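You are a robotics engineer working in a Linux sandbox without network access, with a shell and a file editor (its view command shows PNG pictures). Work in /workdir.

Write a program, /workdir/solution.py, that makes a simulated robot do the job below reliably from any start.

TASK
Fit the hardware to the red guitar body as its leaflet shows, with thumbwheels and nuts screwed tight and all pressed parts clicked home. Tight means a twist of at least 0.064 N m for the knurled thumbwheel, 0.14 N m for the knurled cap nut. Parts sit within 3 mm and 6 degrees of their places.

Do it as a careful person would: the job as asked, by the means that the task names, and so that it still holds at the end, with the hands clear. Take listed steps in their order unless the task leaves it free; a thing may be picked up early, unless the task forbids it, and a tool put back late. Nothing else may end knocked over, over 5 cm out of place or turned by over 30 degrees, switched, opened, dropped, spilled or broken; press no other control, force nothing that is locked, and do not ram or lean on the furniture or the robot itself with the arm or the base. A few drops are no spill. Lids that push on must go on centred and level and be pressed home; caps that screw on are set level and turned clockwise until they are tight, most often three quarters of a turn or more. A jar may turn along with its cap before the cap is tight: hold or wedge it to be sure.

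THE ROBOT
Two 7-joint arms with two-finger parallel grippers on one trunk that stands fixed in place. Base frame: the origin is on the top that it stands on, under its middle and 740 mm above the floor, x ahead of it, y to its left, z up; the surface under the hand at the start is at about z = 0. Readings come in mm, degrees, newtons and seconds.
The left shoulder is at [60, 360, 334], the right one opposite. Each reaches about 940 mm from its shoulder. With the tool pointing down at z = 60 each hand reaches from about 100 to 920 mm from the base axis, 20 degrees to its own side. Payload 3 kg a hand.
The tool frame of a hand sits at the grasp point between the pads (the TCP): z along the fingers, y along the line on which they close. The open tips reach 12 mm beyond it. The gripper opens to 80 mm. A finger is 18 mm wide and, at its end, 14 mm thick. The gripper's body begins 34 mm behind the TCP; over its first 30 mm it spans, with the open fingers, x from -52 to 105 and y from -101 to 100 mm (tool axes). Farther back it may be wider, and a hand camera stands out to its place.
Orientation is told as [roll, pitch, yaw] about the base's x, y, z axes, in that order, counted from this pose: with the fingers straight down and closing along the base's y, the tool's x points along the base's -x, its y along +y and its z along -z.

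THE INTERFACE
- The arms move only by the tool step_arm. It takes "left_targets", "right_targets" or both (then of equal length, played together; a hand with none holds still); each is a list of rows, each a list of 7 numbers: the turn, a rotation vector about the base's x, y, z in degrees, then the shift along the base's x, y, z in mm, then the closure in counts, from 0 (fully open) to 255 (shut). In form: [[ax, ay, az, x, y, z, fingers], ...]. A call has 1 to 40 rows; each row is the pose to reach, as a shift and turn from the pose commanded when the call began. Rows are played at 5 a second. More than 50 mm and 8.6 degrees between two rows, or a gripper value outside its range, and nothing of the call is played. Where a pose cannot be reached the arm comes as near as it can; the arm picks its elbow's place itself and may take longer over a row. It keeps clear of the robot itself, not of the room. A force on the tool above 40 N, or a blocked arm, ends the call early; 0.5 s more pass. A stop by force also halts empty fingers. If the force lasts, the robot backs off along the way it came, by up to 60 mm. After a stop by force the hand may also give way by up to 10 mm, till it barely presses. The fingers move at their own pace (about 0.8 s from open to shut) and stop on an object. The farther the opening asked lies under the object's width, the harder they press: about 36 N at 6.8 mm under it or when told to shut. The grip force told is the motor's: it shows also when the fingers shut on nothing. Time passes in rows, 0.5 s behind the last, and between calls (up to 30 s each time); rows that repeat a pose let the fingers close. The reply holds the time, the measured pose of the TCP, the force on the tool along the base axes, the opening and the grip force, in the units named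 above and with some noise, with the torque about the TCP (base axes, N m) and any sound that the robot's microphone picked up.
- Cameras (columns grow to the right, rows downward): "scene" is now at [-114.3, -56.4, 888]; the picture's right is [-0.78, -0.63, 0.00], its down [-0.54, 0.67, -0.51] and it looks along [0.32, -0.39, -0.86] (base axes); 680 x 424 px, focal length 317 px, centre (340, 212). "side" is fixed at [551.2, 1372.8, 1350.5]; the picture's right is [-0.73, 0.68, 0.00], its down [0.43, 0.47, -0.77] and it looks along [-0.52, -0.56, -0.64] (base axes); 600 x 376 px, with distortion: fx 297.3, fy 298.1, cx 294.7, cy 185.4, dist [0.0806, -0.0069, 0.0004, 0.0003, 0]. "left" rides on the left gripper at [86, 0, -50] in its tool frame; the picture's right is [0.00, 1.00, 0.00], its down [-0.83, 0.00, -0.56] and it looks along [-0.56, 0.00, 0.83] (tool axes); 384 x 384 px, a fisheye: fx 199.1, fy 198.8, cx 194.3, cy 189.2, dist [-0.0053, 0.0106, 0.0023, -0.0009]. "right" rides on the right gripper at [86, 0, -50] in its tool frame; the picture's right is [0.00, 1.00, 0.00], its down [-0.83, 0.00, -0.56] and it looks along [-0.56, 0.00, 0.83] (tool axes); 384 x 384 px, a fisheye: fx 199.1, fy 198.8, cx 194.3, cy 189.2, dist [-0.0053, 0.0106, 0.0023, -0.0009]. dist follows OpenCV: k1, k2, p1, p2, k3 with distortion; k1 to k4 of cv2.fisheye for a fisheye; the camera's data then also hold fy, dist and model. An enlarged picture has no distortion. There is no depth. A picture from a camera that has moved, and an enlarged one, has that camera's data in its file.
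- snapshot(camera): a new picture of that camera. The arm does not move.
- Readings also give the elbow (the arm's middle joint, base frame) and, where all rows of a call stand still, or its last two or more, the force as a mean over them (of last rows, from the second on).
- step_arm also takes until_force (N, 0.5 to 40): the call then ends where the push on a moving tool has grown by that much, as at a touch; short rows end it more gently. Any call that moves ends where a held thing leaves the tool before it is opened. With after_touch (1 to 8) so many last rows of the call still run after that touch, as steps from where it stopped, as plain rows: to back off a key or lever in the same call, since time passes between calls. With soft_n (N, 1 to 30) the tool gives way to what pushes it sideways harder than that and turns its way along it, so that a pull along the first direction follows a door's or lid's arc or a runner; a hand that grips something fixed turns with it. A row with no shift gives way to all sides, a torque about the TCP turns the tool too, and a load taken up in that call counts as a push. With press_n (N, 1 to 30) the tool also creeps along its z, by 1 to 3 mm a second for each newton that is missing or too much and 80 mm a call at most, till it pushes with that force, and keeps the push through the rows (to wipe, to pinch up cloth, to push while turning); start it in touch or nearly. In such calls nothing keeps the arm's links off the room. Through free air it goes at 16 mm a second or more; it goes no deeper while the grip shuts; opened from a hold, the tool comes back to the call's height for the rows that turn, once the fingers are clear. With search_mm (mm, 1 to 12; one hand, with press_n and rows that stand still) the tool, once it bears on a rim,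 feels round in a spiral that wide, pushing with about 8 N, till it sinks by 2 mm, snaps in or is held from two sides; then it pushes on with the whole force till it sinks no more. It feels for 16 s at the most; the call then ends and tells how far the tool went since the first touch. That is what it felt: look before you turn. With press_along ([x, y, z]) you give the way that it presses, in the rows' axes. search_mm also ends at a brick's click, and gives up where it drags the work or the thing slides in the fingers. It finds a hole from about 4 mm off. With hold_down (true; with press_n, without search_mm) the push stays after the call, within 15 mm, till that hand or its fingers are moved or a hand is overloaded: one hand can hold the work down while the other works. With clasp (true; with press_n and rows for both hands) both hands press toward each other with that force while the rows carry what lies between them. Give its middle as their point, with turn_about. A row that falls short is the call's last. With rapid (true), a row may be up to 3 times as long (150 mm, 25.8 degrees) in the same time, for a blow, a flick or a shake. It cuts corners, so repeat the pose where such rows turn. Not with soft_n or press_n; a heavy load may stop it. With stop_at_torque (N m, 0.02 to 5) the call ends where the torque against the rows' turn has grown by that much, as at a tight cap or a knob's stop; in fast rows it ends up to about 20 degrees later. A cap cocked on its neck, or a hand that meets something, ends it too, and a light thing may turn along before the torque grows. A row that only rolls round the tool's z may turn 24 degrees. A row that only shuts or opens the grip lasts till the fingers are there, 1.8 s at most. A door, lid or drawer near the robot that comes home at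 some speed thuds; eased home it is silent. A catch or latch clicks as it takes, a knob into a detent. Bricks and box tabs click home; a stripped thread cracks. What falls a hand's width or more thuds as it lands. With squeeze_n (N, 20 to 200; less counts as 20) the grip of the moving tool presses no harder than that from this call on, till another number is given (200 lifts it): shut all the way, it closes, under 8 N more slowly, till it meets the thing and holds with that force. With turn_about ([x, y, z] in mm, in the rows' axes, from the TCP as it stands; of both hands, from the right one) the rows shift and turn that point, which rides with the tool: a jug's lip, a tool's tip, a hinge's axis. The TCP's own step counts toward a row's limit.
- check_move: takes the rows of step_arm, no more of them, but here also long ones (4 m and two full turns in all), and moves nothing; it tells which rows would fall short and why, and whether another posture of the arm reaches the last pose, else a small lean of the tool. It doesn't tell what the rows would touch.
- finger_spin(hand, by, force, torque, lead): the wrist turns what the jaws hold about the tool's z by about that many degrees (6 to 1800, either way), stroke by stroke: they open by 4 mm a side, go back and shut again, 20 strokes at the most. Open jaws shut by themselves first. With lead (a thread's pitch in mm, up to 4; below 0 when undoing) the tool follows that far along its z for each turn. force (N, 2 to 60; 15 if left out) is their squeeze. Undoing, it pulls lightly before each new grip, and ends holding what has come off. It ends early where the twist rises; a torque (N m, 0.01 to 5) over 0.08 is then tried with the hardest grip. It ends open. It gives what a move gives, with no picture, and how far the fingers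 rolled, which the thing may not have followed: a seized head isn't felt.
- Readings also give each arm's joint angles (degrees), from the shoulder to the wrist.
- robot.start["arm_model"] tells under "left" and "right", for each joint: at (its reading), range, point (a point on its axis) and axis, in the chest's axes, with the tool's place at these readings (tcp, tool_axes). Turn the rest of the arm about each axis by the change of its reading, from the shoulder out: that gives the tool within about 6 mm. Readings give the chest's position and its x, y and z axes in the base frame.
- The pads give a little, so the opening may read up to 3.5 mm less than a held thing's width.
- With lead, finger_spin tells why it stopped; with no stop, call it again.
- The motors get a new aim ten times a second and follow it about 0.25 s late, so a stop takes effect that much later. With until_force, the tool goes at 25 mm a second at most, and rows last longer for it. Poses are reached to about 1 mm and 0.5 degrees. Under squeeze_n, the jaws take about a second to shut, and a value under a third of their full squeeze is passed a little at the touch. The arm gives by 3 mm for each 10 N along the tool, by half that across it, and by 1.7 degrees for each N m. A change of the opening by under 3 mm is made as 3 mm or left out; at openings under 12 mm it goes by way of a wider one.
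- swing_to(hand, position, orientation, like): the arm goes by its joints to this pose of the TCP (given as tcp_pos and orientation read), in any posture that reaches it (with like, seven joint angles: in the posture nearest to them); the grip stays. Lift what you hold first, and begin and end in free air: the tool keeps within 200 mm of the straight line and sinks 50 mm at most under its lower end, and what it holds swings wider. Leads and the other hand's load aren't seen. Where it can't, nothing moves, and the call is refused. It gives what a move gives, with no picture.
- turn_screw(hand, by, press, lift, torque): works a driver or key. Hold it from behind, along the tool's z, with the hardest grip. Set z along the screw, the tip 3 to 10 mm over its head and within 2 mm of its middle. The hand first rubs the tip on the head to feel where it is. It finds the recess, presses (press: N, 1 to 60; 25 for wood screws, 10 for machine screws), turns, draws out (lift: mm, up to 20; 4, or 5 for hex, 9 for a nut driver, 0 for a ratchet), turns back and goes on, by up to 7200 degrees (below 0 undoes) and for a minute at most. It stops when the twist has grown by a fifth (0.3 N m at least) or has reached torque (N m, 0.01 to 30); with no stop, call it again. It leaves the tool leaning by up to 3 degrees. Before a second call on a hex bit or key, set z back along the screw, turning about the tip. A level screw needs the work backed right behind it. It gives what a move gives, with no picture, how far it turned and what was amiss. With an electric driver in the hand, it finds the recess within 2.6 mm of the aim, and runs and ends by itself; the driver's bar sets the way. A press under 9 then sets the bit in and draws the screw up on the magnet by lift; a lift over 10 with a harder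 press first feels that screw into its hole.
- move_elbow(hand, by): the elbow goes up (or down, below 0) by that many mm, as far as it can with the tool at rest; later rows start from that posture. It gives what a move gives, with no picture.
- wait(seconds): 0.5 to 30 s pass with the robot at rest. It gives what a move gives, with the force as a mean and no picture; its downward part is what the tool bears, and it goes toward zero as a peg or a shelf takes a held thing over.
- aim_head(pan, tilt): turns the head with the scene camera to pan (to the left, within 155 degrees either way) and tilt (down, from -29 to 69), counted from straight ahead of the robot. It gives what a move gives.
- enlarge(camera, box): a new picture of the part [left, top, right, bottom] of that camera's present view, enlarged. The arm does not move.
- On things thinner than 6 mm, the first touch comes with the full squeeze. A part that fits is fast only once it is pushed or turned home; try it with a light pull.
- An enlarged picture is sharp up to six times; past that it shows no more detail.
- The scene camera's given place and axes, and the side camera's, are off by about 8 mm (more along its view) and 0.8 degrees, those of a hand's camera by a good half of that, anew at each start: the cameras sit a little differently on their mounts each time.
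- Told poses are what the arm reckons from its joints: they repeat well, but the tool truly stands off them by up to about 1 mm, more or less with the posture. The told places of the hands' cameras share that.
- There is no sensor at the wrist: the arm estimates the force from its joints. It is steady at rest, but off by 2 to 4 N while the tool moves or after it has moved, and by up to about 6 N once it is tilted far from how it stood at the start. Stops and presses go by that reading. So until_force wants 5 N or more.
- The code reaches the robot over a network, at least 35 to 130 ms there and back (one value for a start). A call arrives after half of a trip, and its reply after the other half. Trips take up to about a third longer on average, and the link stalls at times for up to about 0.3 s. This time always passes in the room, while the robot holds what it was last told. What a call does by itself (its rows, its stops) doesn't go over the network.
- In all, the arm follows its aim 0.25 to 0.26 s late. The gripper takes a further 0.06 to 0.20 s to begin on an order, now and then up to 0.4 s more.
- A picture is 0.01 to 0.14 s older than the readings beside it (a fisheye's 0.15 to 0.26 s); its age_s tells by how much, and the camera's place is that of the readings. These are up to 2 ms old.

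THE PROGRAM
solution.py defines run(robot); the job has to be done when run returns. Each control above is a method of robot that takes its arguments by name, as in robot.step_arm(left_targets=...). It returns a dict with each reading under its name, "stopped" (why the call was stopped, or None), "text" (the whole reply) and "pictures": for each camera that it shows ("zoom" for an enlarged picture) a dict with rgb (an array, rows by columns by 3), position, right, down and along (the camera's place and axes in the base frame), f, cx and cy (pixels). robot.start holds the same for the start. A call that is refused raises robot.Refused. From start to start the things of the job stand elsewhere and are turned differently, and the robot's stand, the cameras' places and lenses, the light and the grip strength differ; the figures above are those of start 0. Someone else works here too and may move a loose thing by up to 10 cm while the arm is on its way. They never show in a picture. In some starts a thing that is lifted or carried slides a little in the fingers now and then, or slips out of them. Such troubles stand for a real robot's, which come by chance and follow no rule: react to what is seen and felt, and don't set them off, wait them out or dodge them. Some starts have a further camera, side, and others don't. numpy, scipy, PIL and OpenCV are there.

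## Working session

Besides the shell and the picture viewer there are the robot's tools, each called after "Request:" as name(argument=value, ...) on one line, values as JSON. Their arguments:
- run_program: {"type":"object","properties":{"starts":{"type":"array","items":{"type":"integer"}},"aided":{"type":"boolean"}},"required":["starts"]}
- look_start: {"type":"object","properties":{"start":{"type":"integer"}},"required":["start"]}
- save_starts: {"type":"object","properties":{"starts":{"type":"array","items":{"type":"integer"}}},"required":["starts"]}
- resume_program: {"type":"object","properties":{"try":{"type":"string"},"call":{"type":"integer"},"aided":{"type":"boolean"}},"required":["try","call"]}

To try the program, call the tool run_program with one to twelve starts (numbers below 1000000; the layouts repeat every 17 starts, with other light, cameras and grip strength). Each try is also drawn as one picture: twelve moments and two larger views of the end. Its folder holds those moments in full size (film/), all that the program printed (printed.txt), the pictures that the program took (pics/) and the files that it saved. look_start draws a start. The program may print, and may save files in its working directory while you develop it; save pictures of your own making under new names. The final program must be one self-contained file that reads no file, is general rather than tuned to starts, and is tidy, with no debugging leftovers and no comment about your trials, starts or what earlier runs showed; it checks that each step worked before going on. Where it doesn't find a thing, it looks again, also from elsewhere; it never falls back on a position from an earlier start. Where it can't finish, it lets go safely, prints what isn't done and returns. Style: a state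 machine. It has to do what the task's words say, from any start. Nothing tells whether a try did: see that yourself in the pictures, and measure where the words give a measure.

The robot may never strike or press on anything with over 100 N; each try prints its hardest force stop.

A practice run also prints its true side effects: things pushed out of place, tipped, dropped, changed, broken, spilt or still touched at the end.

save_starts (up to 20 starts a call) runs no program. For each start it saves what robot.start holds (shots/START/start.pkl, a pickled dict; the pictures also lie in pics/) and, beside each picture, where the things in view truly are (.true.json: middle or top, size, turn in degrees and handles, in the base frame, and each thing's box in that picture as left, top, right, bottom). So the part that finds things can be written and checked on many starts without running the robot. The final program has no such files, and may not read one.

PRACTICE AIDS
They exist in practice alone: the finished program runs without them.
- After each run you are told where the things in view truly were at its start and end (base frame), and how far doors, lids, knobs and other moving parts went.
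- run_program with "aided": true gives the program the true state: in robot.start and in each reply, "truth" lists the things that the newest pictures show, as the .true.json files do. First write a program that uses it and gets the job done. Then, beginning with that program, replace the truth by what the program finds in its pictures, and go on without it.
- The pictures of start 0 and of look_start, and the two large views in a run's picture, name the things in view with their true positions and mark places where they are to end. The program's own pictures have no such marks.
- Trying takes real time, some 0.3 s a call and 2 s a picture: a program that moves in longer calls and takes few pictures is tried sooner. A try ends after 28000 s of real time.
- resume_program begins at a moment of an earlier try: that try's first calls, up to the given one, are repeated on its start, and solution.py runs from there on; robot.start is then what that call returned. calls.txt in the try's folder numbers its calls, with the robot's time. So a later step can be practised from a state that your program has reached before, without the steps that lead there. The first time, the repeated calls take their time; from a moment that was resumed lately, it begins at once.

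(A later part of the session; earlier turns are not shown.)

```bash
cd /workdir && ls -la . src dev runs 2>/dev/null | head -120
```

```text
.:
total 40
drwxr-xr-x  8 agent agent 4096 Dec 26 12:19 .
drwxr-xr-x 22 root  root  4096 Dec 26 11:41 ..
drwxr-xr-x  3 agent agent 4096 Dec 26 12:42 dev
drwxr-xr-x  2 agent agent 4096 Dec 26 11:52 pics
drwxr-xr-x 29 agent agent 4096 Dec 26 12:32 runs
drwxr-xr-x 25 agent agent 4096 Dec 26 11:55 shots
-rw-r--r--  1 agent agent 2107 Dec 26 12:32 solution.py
drwxr-xr-x  2 agent agent 4096 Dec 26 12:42 src
drwxr-xr-x  3 agent agent 4096 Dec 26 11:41 start0

dev:
total 136
drwxr-xr-x 3 agent agent  4096 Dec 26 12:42 .
drwxr-xr-x 8 agent agent  4096 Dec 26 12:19 ..
drwxr-xr-x 2 agent agent  4096 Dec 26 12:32 __pycache__
-rw-r--r-- 1 agent agent   123 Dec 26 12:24 build.py
-rw-r--r-- 1 agent agent  1137 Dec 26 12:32 common.py
-rw-r--r-- 1 agent agent   392 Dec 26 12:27 dat.py
-rw-r--r-- 1 agent agent  2252 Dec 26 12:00 ef.py
-rw-r--r-- 1 agent agent   577 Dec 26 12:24 fake.py
-rw-r--r-- 1 agent agent   360 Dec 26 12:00 g.npy
-rw-r--r-- 1 agent agent   360 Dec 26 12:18 g50.npy
-rw-r--r-- 1 agent agent  1690 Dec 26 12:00 gfit.py
-rw-r--r-- 1 agent agent  1773 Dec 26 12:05 gfit2.py
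-rw-r--r-- 1 agent agent  1693 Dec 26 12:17 gfit50.py
-rw-r--r-- 1 agent agent   726 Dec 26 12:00 grid.py
-rw-r--r-- 1 agent agent  1800 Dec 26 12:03 kin.py
-rw-r--r-- 1 agent agent   772 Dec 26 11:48 mont.py
-rw-r--r-- 1 agent agent   975 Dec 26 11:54 ortho0.py
-rw-r--r-- 1 agent agent  2547 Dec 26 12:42 pfit.py
-rw-r--r-- 1 agent agent  2166 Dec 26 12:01 pins.py
-rw-r--r-- 1 agent agent 31539 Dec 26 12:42 sol.py
-rw-r--r-- 1 agent agent  2146 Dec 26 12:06 sph.py
-rw-r--r-- 1 agent agent   550 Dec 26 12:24 t1.py
-rw-r--r-- 1 agent agent  1092 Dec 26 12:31 t2.py
-rw-r--r-- 1 agent agent  2361 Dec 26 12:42 t3.py
-rw-r--r-- 1 agent agent  1347 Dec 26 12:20 t_kin.py
-rw-r--r-- 1 agent agent   756 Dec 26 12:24 tap.py
-rw-r--r-- 1 agent agent  2143 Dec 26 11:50 x.py

runs:
total 116
drwxr-xr-x 29 agent agent 4096 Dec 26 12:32 .
drwxr-xr-x  8 agent agent 4096 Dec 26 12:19 ..
drwxr-xr-x  3 agent agent 4096 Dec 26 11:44 002_start1
drwxr-xr-x  4 agent agent 4096 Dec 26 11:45 003_start0
drwxr-xr-x  4 agent agent 4096 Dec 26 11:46 004_start2
drwxr-xr-x  4 agent agent 4096 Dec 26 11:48 005_start2
drwxr-xr-x  4 agent agent 4096 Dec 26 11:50 006_start2
drwxr-xr-x  4 agent agent 4096 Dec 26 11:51 007_start2
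drwxr-xr-x  4 agent agent 4096 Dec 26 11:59 009_start2
drwxr-xr-x  4 agent agent 4096 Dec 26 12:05 010_start2
drwxr-xr-x  4 agent agent 4096 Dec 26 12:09 011_start2
drwxr-xr-x  4 agent agent 4096 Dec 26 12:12 012_start2
drwxr-xr-x  4 agent agent 4096 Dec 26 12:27 013_start0
drwxr-xr-x  4 agent agent 4096 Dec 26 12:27 013_start1
drwxr-xr-x  4 agent agent 4096 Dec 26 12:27 013_start2
drwxr-xr-x  4 agent agent 4096 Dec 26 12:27 013_start3
drwxr-xr-x  4 agent agent 4096 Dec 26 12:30 014_start10
drwxr-xr-x  4 agent agent 4096 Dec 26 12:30 014_start11
drwxr-xr-x  4 agent agent 4096 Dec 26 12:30 014_start12
drwxr-xr-x  4 agent agent 4096 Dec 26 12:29 014_start13
drwxr-xr-x  4 agent agent 4096 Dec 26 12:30 014_start14
drwxr-xr-x  4 agent agent 4096 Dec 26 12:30 014_start15
drwxr-xr-x  4 agent agent 4096 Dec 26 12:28 014_start4
drwxr-xr-x  4 agent agent 4096 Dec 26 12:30 014_start5
drwxr-xr-x  4 agent agent 4096 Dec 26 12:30 014_start6
drwxr-xr-x  4 agent agent 4096 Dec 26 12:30 014_start7
drwxr-xr-x  4 agent agent 4096 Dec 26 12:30 014_start8
drwxr-xr-x  4 agent agent 4096 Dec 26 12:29 014_start9
drwxr-xr-x  4 agent agent 4096 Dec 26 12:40 015_start3

src:
total 52
drwxr-xr-x 2 agent agent  4096 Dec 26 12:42 .
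drwxr-xr-x 8 agent agent  4096 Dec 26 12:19 ..
-rw-r--r-- 1 agent agent  1689 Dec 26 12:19 00_head.py
-rw-r--r-- 1 agent agent  5463 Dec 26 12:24 10_kin.py
-rw-r--r-- 1 agent agent  5827 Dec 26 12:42 20_shape.py
-rw-r--r-- 1 agent agent  1528 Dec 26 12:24 30_room.py
-rw-r--r-- 1 agent agent  6387 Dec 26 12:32 40_view.py
-rw-r--r-- 1 agent agent 10645 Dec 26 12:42 50_arm.py
```

```bash
cd /workdir && cat src/00_head.py src/10_kin.py src/20_shape.py
```

```text
"""Fits the hardware to the red guitar body in the order of its leaflet.

Lengths are in mm and angles in degrees. Poses are 4 x 4 matrices in the robot's base frame.
"""
import itertools
from dataclasses import dataclass, field

import cv2
import numpy as np
from scipy.optimize import least_squares
from scipy.spatial.transform import Rotation

UP = np.array([0.0, 0.0, 1.0])
FINGERS_DOWN = np.diag([-1.0, 1.0, -1.0, 1.0])


class Setback(Exception):
    """A step did not work; the state machine decides how to go on."""


def pose(x=0.0, y=0.0, z=0.0, yaw=0.0, pitch=0.0, roll=0.0):
    T = np.eye(4)
    T[:3, :3] = Rotation.from_euler("xyz", [roll, pitch, yaw], degrees=True).as_matrix()
    T[:3, 3] = x, y, z
    return T


def twist(v):
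    """The pose given by a shift and a rotation vector."""
    T = np.eye(4)
    T[:3, :3] = cv2.Rodrigues(np.radians(np.asarray(v[3:], float)))[0]
    T[:3, 3] = v[:3]
    return T


def inverse(T):
    return np.linalg.inv(T)


def carry(T, points):
    """Points of a frame, seen from outside it; T may be a stack of poses."""
    return points @ np.swapaxes(T[..., :3, :3], -1, -2) + (T[..., None, :3, 3] if T.ndim > 2 else T[:3, 3])


def raised(T, height):
    return pose(z=height) @ T


def heading(T):
    return np.degrees(np.arctan2(T[1, 0], T[0, 0]))


def lean(T):
    return np.degrees(np.arccos(np.clip(T[2, 2], -1, 1)))


def turn_between(A, B):
    return Rotation.from_matrix(B[:3, :3] @ A[:3, :3].T).as_rotvec(degrees=True)


def apart(A, B):
    return np.linalg.norm(A[:2, 3] - B[:2, 3])


def unit(v):
    return v / np.maximum(np.linalg.norm(v, axis=-1, keepdims=True), 1e-9)


def dot(a, b):
    return (a * b).sum(-1)


# ---------------------------------------------------------------------------------- kinematics

class Kinematics:
    """One arm as a chain of links; joint angles are given as the robot reads them."""

    LINKS = ((0, 0, 0), (0, 0, -90), (0, 316, 90), (82.5, 0, 90), (-82.5, 384, -90), (0, 0, 90), (88, 0, 90))
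    TOOL = pose(z=207, yaw=135)
    SIGNS = {"right": (1, 1, 1, -1, 1, -1, 1), "left": (-1, 1, -1, -1, -1, -1, -1)}
    OFFSET = np.array((0, 0, 0, 0, 0, 180, 45))
    # Balls that cover the arm: link, centre in that link's frame, radius.
    BALLS = np.array([
        (0, 0, 0, -284, 85), (0, -70, 0, -284, 85), (0, 0, 0, -214, 70), (1, 0, 0, -164, 60), (1, 0, -20, -104, 60),
        (1, 0, -55, -44, 60), (1, 0, -72, 0, 62), (2, 0, 0, 72, 62), (2, 0, 0, 0, 60), (2, 0, -51, 50, 60),
        (2, 0, -106, 20, 60), (2, 0, -166, 0, 60), (3, 0, 0, -90, 60), (3, 40, 25, -45, 60), (3, 82, 55, 0, 62),
        (4, 0, 0, 55, 62), (4, 0, 0, 0, 60), (4, -42, 45, 25, 60), (4, -82, 90, 0, 60), (5, 0, 0, -234, 58),
        (5, 0, 30, -184, 50), (5, 0, 75, -134, 35), (5, 0, 85, -79, 38), (5, 0, 80, 0, 55), (5, 0, 35, 0, 52),
        (6, 0, 0, 5, 52), (6, 44, 14, 0, 52), (6, 88, 39, 0, 50), (6, 88, -11, 0, 50), (7, 0, 0, 76, 46)], float)

    def __init__(self, start, side):
        model = start["arm_model"][side]
        chest = np.eye(4)
        chest[:3, :3], chest[:3, 3] = np.transpose(start["chest axes"]), start["chest position"]
        self.shoulder = chest @ pose(*model["point"][0])
        self.low, self.high = np.transpose(model["range"])
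        self.sign = np.array(self.SIGNS[side])
        self.links = [pose(roll=roll) @ pose(x=a, z=d) for a, d, roll in self.LINKS]

    def frames(self, q):
        """The frames of the foot, the seven links and the tool for each row of joint angles."""
        angle = np.radians(np.atleast_2d(q) * self.sign + self.OFFSET)
        turns = np.tile(np.eye(4), (*angle.shape, 1, 1))
        turns[..., 0, 0] = turns[..., 1, 1] = np.cos(angle)
        turns[..., 1, 0], turns[..., 0, 1] = np.sin(angle), -np.sin(angle)
        chain = [np.tile(self.shoulder, (len(angle), 1, 1))]
        for joint, link in enumerate(self.links):
            chain.append(chain[-1] @ link @ turns[:, joint])
        return np.stack(chain + [chain[-1] @ self.TOOL], 1)

    def balls(self, frames):
        T = frames[:, self.BALLS[:, 0].astype(int)]
        return np.einsum("nkij,kj->nki", T[..., :3, :3], self.BALLS[:, 1:4]) + T[..., :3, 3]

    def room_to_limits(self, q):
        return np.minimum(q - self.low, self.high - q).min(-1)

    def postures(self, T, step=2.0):
        """All postures that reach a tool pose, sampled along the last joint."""
        flange = inverse(self.shoulder) @ T @ inverse(self.TOOL)
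        x7, y7, z7, origin = flange[:3].T
        last = np.arange(self.low[6], self.high[6], step)
        a7 = np.radians(np.tile(last, 4) * self.sign[6] + self.OFFSET[6])[:, None]
        wrist_way, shoulder_way = np.repeat([[1, 1, -1, -1], [1, -1, 1, -1]], len(last), 1)
        x6, z6 = np.cos(a7) * x7 - np.sin(a7) * y7, np.sin(a7) * x7 + np.cos(a7) * y7
        back = 88 * x6 - origin
        upper, fore = np.hypot(316, 82.5), np.hypot(384, 82.5)
        with np.errstate(invalid="ignore"):
            inner = np.arccos((upper ** 2 + fore ** 2 - dot(back, back)) / (2 * upper * fore))
            a4 = inner - np.pi - np.arctan(82.5 / 316) - np.arctan(82.5 / 384)
            c, s = np.cos(a4)[:, None], np.sin(a4)[:, None]
            across, along = 82.5 - 82.5 * c - 316 * s, 82.5 * s - 316 * c - 384
            u, v = dot(back, x6), -back @ z7
            a6 = np.arctan2(u, v) + wrist_way * np.arccos(along[:, 0] / np.hypot(u, v))
            z5 = np.sin(a6)[:, None] * x6 - np.cos(a6)[:, None] * z7
            x5 = np.cos(a6)[:, None] * x6 + np.sin(a6)[:, None] * z7
            x4 = (back - along * z5) / across
            a5 = np.arctan2(-dot(x5, np.cross(x4, z5)), dot(x5, x4))
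            x3, z3 = c * x4 - s * z5, s * x4 + c * z5
            a2 = shoulder_way * np.arccos(np.clip(z3[:, 2], -1, 1))
            a1 = np.arctan2(shoulder_way * z3[:, 1], shoulder_way * z3[:, 0])
            x2 = np.c_[np.cos(a1) * np.cos(a2), np.sin(a1) * np.cos(a2), -np.sin(a2)]
            a3 = np.arctan2(x3[:, 1] * np.cos(a1) - x3[:, 0] * np.sin(a1), dot(x3, x2))
            q = (np.degrees(np.c_[a1, a2, a3, a4, a5, a6, a7]) - self.OFFSET) * self.sign
            middle = (self.low + self.high) / 2
            q = (q - middle + 180) % 360 - 180 + middle
            return q[self.room_to_limits(q) > 2]

    def follow(self, q, T, rounds=6):
        """The postures that the arm comes to when it moves its tool to T by the least joint travel."""
        q = np.array(q, float)
        for _ in range(rounds):
            frames = self.frames(q)
            tool, axes = frames[:, -1], frames[:, 1:8, :3, 2] * self.sign[:, None]
            miss = np.c_[(T[:3, 3] - tool[:, :3, 3]) / 200,
                         Rotation.from_matrix(T[:3, :3] @ np.swapaxes(tool[:, :3, :3], 1, 2)).as_rotvec()]
            J = np.concatenate([np.cross(axes, tool[:, None, :3, 3] - frames[:, 1:8, :3, 3]) / 200, axes], 2)
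            step = (J @ np.linalg.solve(np.swapaxes(J, 1, 2) @ J + 1e-4 * np.eye(6), miss[..., None]))[..., 0]
            q += np.degrees(step * np.minimum(1, 0.2 / np.abs(step).max(1, keepdims=True).clip(1e-9)))
        return q, np.linalg.norm(miss, axis=1) * 200 < 1


# ---------------------------------------------------------------------------------- shapes

@dataclass
class Block:
    """An upright prism over a rectangle with rounded corners. With foot == top it is a flat outline."""
    x: float
    y: float
    length: float
    width: float
    corner: float
    foot: float
    top: float

    def outline(self, spacing=2.0):
        """Points round the block and their outward normals."""
        a, b, r = self.length / 2 - self.corner, self.width / 2 - self.corner, self.corner
        points, normals = [], []
        for quarter in range(4):
            turn = pose(yaw=90 * quarter)[:2, :2]
            count = max(0, int(2 * b / spacing))
            side = np.c_[np.full(count, a + r), (2 * (np.arange(count) + 0.5) / max(count, 1) - 1) * b]
            steps = max(3, int(np.pi * r / 2 / spacing)) if r else 0
            angle = (np.arange(steps) + 0.5) * np.pi / 2 / max(steps, 1)
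            arc = np.c_[np.cos(angle), np.sin(angle)]
            points.append(np.r_[side, arc * r + (a, b)] @ turn.T)
            normals.append(np.r_[np.tile((1, 0), (count, 1)), arc] @ turn.T)
            a, b = b, a
        return np.vstack(points) + (self.x, self.y), np.vstack(normals)

    def distance(self, points):
        """Distance from the outline, seen from above; below zero inside it."""
        d = np.abs(points[..., :2] - (self.x, self.y)) - (self.length / 2 - self.corner, self.width / 2 - self.corner)
        return np.linalg.norm(np.maximum(d, 0), axis=-1) + np.minimum(d.max(-1), 0) - self.corner

    def tangent_points(self, eye):
        """Where the block's upright sides turn away from an eye."""
        rim, _ = self.outline(0.4)
        middle = np.array([self.x, self.y]) - eye[:2]
        if self.distance(eye) < 20:
            return []
        sideways = unit(rim - eye[:2]) @ (middle[::-1] * (-1, 1))
        return rim[[sideways.argmin(), sideways.argmax()]]

    def holds(self, points):
        return (self.distance(points) < -0.2) & (points[..., 2] > self.foot) & (points[..., 2] < self.top - 0.2)


def disc(x, y, diameter, foot, top=None):
    return Block(x, y, diameter, diameter, diameter / 2, foot, foot if top is None else top)


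def at_height(points, z):
    return np.c_[points, np.full(len(points), float(z))]


def box_skin(low, high, spacing):
    """Points on the faces of a box."""
    axes = [np.linspace(a, b, int(np.ceil((b - a) / spacing)) + 1) for a, b in zip(low, high)]
    points = np.stack(np.meshgrid(*axes), -1).reshape(-1, 3)
    return points[((points == low) | (points == high)).any(1)]


def hand_boxes(gap):
    """The gripper's body, its camera and, last, its fingers, as boxes in the tool frame."""
    boxes = [((-14, -101, -40), (14, 101, -34)), ((-20, -102, -160), (20, 102, -40)), ((-32, -45, -115), (32, 45, -75)),
             ((-52, -18, -90), (-20, 18, -46)), ((20, -14, -100), (80, 14, -68)), ((72, -14, -85), (105, 14, -50))]
    for half_width, inner, outer, back, front in ((9, 0, 14.5, -6, 12), (9, 8, 20, -14, -6), (10, 10, 27, -34, -14)):
        boxes.append(((-half_width, gap / 2 + inner, back), (half_width, gap / 2 + outer, front)))
        boxes.append(((-half_width, -gap / 2 - outer, back), (half_width, -gap / 2 - inner, front)))
    return np.array(boxes, float)


@dataclass
class Shape:
    """A rigid thing: solid blocks, and marks (holes, dots) on them. Its origin lies under its middle."""
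    blocks: list
    marks: list = field(default_factory=list)

    def __post_init__(self):
        self.outlines = [(block, *block.outline(max(1.0, min(block.length, block.width, 30) / 12)))
                         for block in self.blocks + self.marks]

    def edges(self, eye, screens=()):
        """Points and tangents of the edges that an eye sees, all in the shape's own frame."""
        points, tangents = [], []
        for block, rim, normals in self.outlines:
            along = at_height(normals[:, ::-1] * (-1, 1), 0)
            points.append(at_height(rim, block.top))
            tangents.append(along)
            if block.top > block.foot:
                facing = dot(eye[:2] - rim, normals) > 0
                points.append(at_height(rim[facing], block.foot))
                tangents.append(along[facing])
                if block.corner > 3 and block.top - block.foot > 3:
                    for spot in block.tangent_points(eye):
                        points.append(np.array([(*spot, z) for z in np.arange(block.foot + 1, block.top - 0.9, 1.2)]))
                        tangents.append(np.tile(UP, (len(points[-1]), 1)))
        points, tangents = np.vstack(points), np.vstack(tangents)
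        rays = points[:, None] + np.geomspace(0.6, 70, 24)[:, None] * unit(eye - points)[:, None]
        hidden = np.any([solid.holds(rays).any(1) for solid in [*self.blocks, *screens]], 0)
        return points[~hidden], tangents[~hidden]


# The guitar's frame lies on its top, in the middle of the bridge pickup's cavity, with y toward the neck.
GUITAR_TOP = 50.0
GUITAR_OUTLINE = np.array([
    (-122, -150), (-94, -163), (-52, -174), (-8, -179), (48, -176), (106, -156), (120, -145), (141, -120), (151, -88),
    (150, -56), (138, -20), (112, 24), (106, 49), (106, 77), (118, 112), (124, 164), (113, 198), (99, 219), (83, 226),
    (67, 221), (59, 202), (56, 176), (44, 164), (36, 178), (28, 184), (-28, 184), (-36, 176), (-43, 152), (-52, 147),
    (-60, 150), (-76, 171), (-88, 180), (-100, 178), (-114, 162), (-121, 130), (-111, 62), (-112, 36), (-120, 10),
    (-144, -34), (-152, -74), (-145, -115)], float)
GUITAR_CAVITIES = [Block(0, 0, 71.4, 39.4, 0, 0, 0), Block(0, 88, 71.4, 39.4, 0, 0, 0),
                   Block(-78, 78, 27.9, 49.9, 0, 0, 0), Block(-92, -66, 26.9, 141.6, 0, 0, 0),
                   disc(88, 147, 17.4, 0), disc(-42, -142.8, 14.3, 0)]
```

```bash
cd /workdir && cat src/30_room.py src/40_view.py
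```

```text
# ---------------------------------------------------------------------------------- the room

class Room:
    """The workstation round the guitar: its walls, its two leaflets and the heights of all on the bench."""

    WALL_AHEAD, WALL_RIGHT = 366, -454                     # in the guitar's frame
    LEAFLETS = ((165, -200, 245, 52, 345), (75, 495, 1050, 0, 320))   # front, from y, to y, upright to, height
    CORNER, CELLS = np.array([-150, -1300]), (1050, 2300)   # the height map, in cells of 1 mm

    def __init__(self):
        self.guitar = None
        self.heights = np.zeros(self.CELLS, np.float32)

    def distance(self, points):
        """Distance from the walls, the leaflets and the robot's camera mast."""
        d = np.hypot(points[..., 0] + 15, points[..., 1]) - 55
        if self.guitar is None:
            return d
        x, y, z = np.moveaxis(carry(inverse(self.guitar), points) + (0, 0, GUITAR_TOP), -1, 0)
        d = np.minimum.reduce([d, self.WALL_AHEAD - x, y - self.WALL_RIGHT])
        for front, first, last, upright, top in self.LEAFLETS:
            face = np.maximum(front - x, (front - x) * 0.87 + (z - upright) * 0.5)
            d = np.minimum(d, np.maximum.reduce([face, first - y, y - last, z - top]))
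        return d

    def cells(self, points):
        return np.clip(np.round(points[..., :2] - self.CORNER).astype(int), 0, np.array(self.CELLS) - 1)

    def height(self, points):
        cells = self.cells(points)
        return self.heights[cells[..., 0], cells[..., 1]]


# ---------------------------------------------------------------------------------- seeing

CAMERA = np.array([[0, -0.8269, -0.5623, 86.2], [1, 0, 0, 0], [0, -0.5623, 0.8269, -50.85], [0, 0, 0, 1]])


class View:
    """An undistorted picture of a hand camera. `error` holds that camera's mounting error and tilt."""

    def __init__(self, picture, error):
        self.rgb, self.f = picture["rgb"], picture["f"]
        self.centre = np.array([picture["cx"], picture["cy"]])
        self.told = np.eye(4)
        self.told[:3] = np.transpose([picture[key] for key in ("right", "down", "along", "position")])
        self.told[:3, :3] = Rotation.from_matrix(self.told[:3, :3]).as_matrix()
        self.correct(error)

    def correct(self, error):
        level = self.told.copy()
        level[:3, :3] = twist((0, 0, 0, *error[6:]))[:3, :3] @ level[:3, :3]
        self.camera, self.tool = level @ twist(error[:6]), level @ inverse(CAMERA)
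        self.eye = self.camera[:3, 3]

    def project(self, points):
        local = (points - self.eye) @ self.camera[:3, :3]
        return self.f * local[..., :2] / np.maximum(local[..., 2:], 1e-3) + self.centre

    def shows(self, points, border=0):
        pixels = self.project(points)
        return ((pixels >= border) & (pixels <= np.array(self.rgb.shape[1::-1]) - 1 - border)).all(-1)

    def slide(self, point, z):
        """Moves a point along its line of sight to the height z."""
        return self.eye + (point - self.eye) * (z - self.eye[2]) / (point[2] - self.eye[2])

    def sample(self, image, points):
        return pick(image, self.project(points))

    def find_edges(self, image, points, tangents, reach, rising=False):
        """Searches across model edges for the image's edges: their pixels, normals and strengths."""
        pixels = self.project(points)
        along = unit(self.project(points + 0.1 * tangents) - pixels)
        across = np.c_[-along[:, 1], along[:, 0]]
        reach = max(2.5, reach * self.f / np.linalg.norm(points.mean(0) - self.eye))
        steps = np.arange(-np.ceil(reach) - 1, np.ceil(reach) + 1.1, 0.5)
        lines = pixels[:, None] + steps[:, None] * across[:, None]
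        profile = sum(pick(image, lines + side * along[:, None]) for side in (-1.5, 0, 1.5)) / 3
        slope, steps = profile[:, 4:] - profile[:, :-4], steps[2:-2]
        slope = slope[..., 0] if rising else np.linalg.norm(slope, axis=2)
        peaks = (slope[:, 1:-1] >= slope[:, :-2]) & (slope[:, 1:-1] > slope[:, 2:])
        best = 1 + np.argmax(peaks * slope[:, 1:-1] * np.exp(-0.5 * (steps[1:-1] / reach) ** 2), 1)
        before, peak, after = (slope[np.arange(len(best)), best + k] for k in (-1, 0, 1))
        shift = steps[best] + np.clip(0.25 * (before - after) / np.minimum(before - 2 * peak + after, -1e-6), -0.5, 0.5)
        return pixels + shift[:, None] * across, across, peak * peaks.any(1) * self.shows(points, 3)


def pick(image, pixels):
    """The image's values at these pixels, with the channels last."""
    grid = np.clip(pixels, -10, 5000).astype(np.float32).reshape(len(pixels), -1, 2)
    values = cv2.remap(image, grid[..., 0], grid[..., 1], cv2.INTER_LINEAR, borderMode=cv2.BORDER_REPLICATE)
    return values.reshape(*pixels.shape[:-1], -1)


def ground_grid(centre, half, cell, z):
    """A square of level points round a centre; rows run along x, columns along y."""
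    steps = np.arange(-half, half + cell / 2, cell)
    return np.stack(np.meshgrid(centre[0] + steps, centre[1] + steps, [z], indexing="ij"), -1)[:, :, 0]


def redness(rgb):
    """A channel in which the lacquer stands out, whatever white glare lies on it."""
    return cv2.GaussianBlur(rgb.astype(np.float32) @ np.float32([1, -2, 1]), (0, 0), 1.0)


def spot_guitar(view):
    """The guitar's rough pose from its red top with the cavities in it, or None."""
    grid = ground_grid(view.slide(view.eye + view.camera[:3, 2], GUITAR_TOP), 520, 2, GUITAR_TOP)
    red = view.sample(redness(view.rgb) / (view.rgb.mean(2, dtype=np.float32) + 10), grid)[..., 0]
    red = (np.clip(red * 4, -1, 1) * view.shows(grid)).astype(np.float32)
    patch = ground_grid((0, 0), 240, 2, 0)
    best, found = 0.55, None
    for yaw in range(-20, 21, 2):
        body = np.zeros(patch.shape[:2], np.uint8)
        corners = carry(pose(yaw=yaw), at_height(GUITAR_OUTLINE, 0))[:, 1::-1]
        cv2.fillPoly(body, [np.round(corners / 2 + 120).astype(np.int32)], 1)
        local = carry(pose(yaw=-yaw), patch)
        top = body * np.all([cavity.distance(local) > 0 for cavity in GUITAR_CAVITIES], 0)
        template = ((2.0 * top - 1) * cv2.dilate(body, np.ones((15, 15)))).astype(np.float32)
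        match = cv2.filter2D(red, -1, template, borderType=cv2.BORDER_CONSTANT) / np.abs(template).sum()
        if match.max() > best:
            best, found = match.max(), pose(*grid[np.unravel_index(match.argmax(), match.shape)], yaw=yaw)
    return found


def fit_guitar(views, guitar, error, guitar_known=False):
    """Fits a camera's error, and the guitar's pose unless it is known, to the rims of the cavities."""
    points, normals = (np.vstack(part) for part in zip(*(cavity.outline(3) for cavity in GUITAR_CAVITIES)))
    points, tangents = at_height(points, 0), at_height(normals[:, ::-1] * (-1, 1), 0)
    images = [redness(view.rgb) for view in views]
    spread = np.r_[[8] * 3, [1] * 3, 0.05, 0.05, 0.01, [0.01 if guitar_known else 100] * 3]

    def placed(values):
        for view in views:
            view.correct(values[:9])
        return guitar @ pose(*values[9:11], yaw=values[11])

    def misses(values):
        rim = carry(placed(values), points)
        return np.concatenate([dot(view.project(rim) - pixels, across)[strength > 6]
                               for view, (pixels, across, strength) in zip(views, seen)] + [values / spread])

    values = np.r_[error, 0, 0, 0]
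    for reach in (10, 8, 5, 3, 1.5, 0.8, 0.8):
        T = placed(values)
        seen = [view.find_edges(image, carry(T, points), tangents @ T[:3, :3].T, reach, rising=True)
                for view, image in zip(views, images)]
        result = least_squares(misses, values, loss="cauchy", f_scale=max(0.5, reach / 2))
        values = result.x
    shown = sum(view.shows(carry(T, points), 3).sum() for view in views)
    return placed(values), values[:9], (np.abs(result.fun[:-12]) < 1).sum() / max(shown, 100)
```

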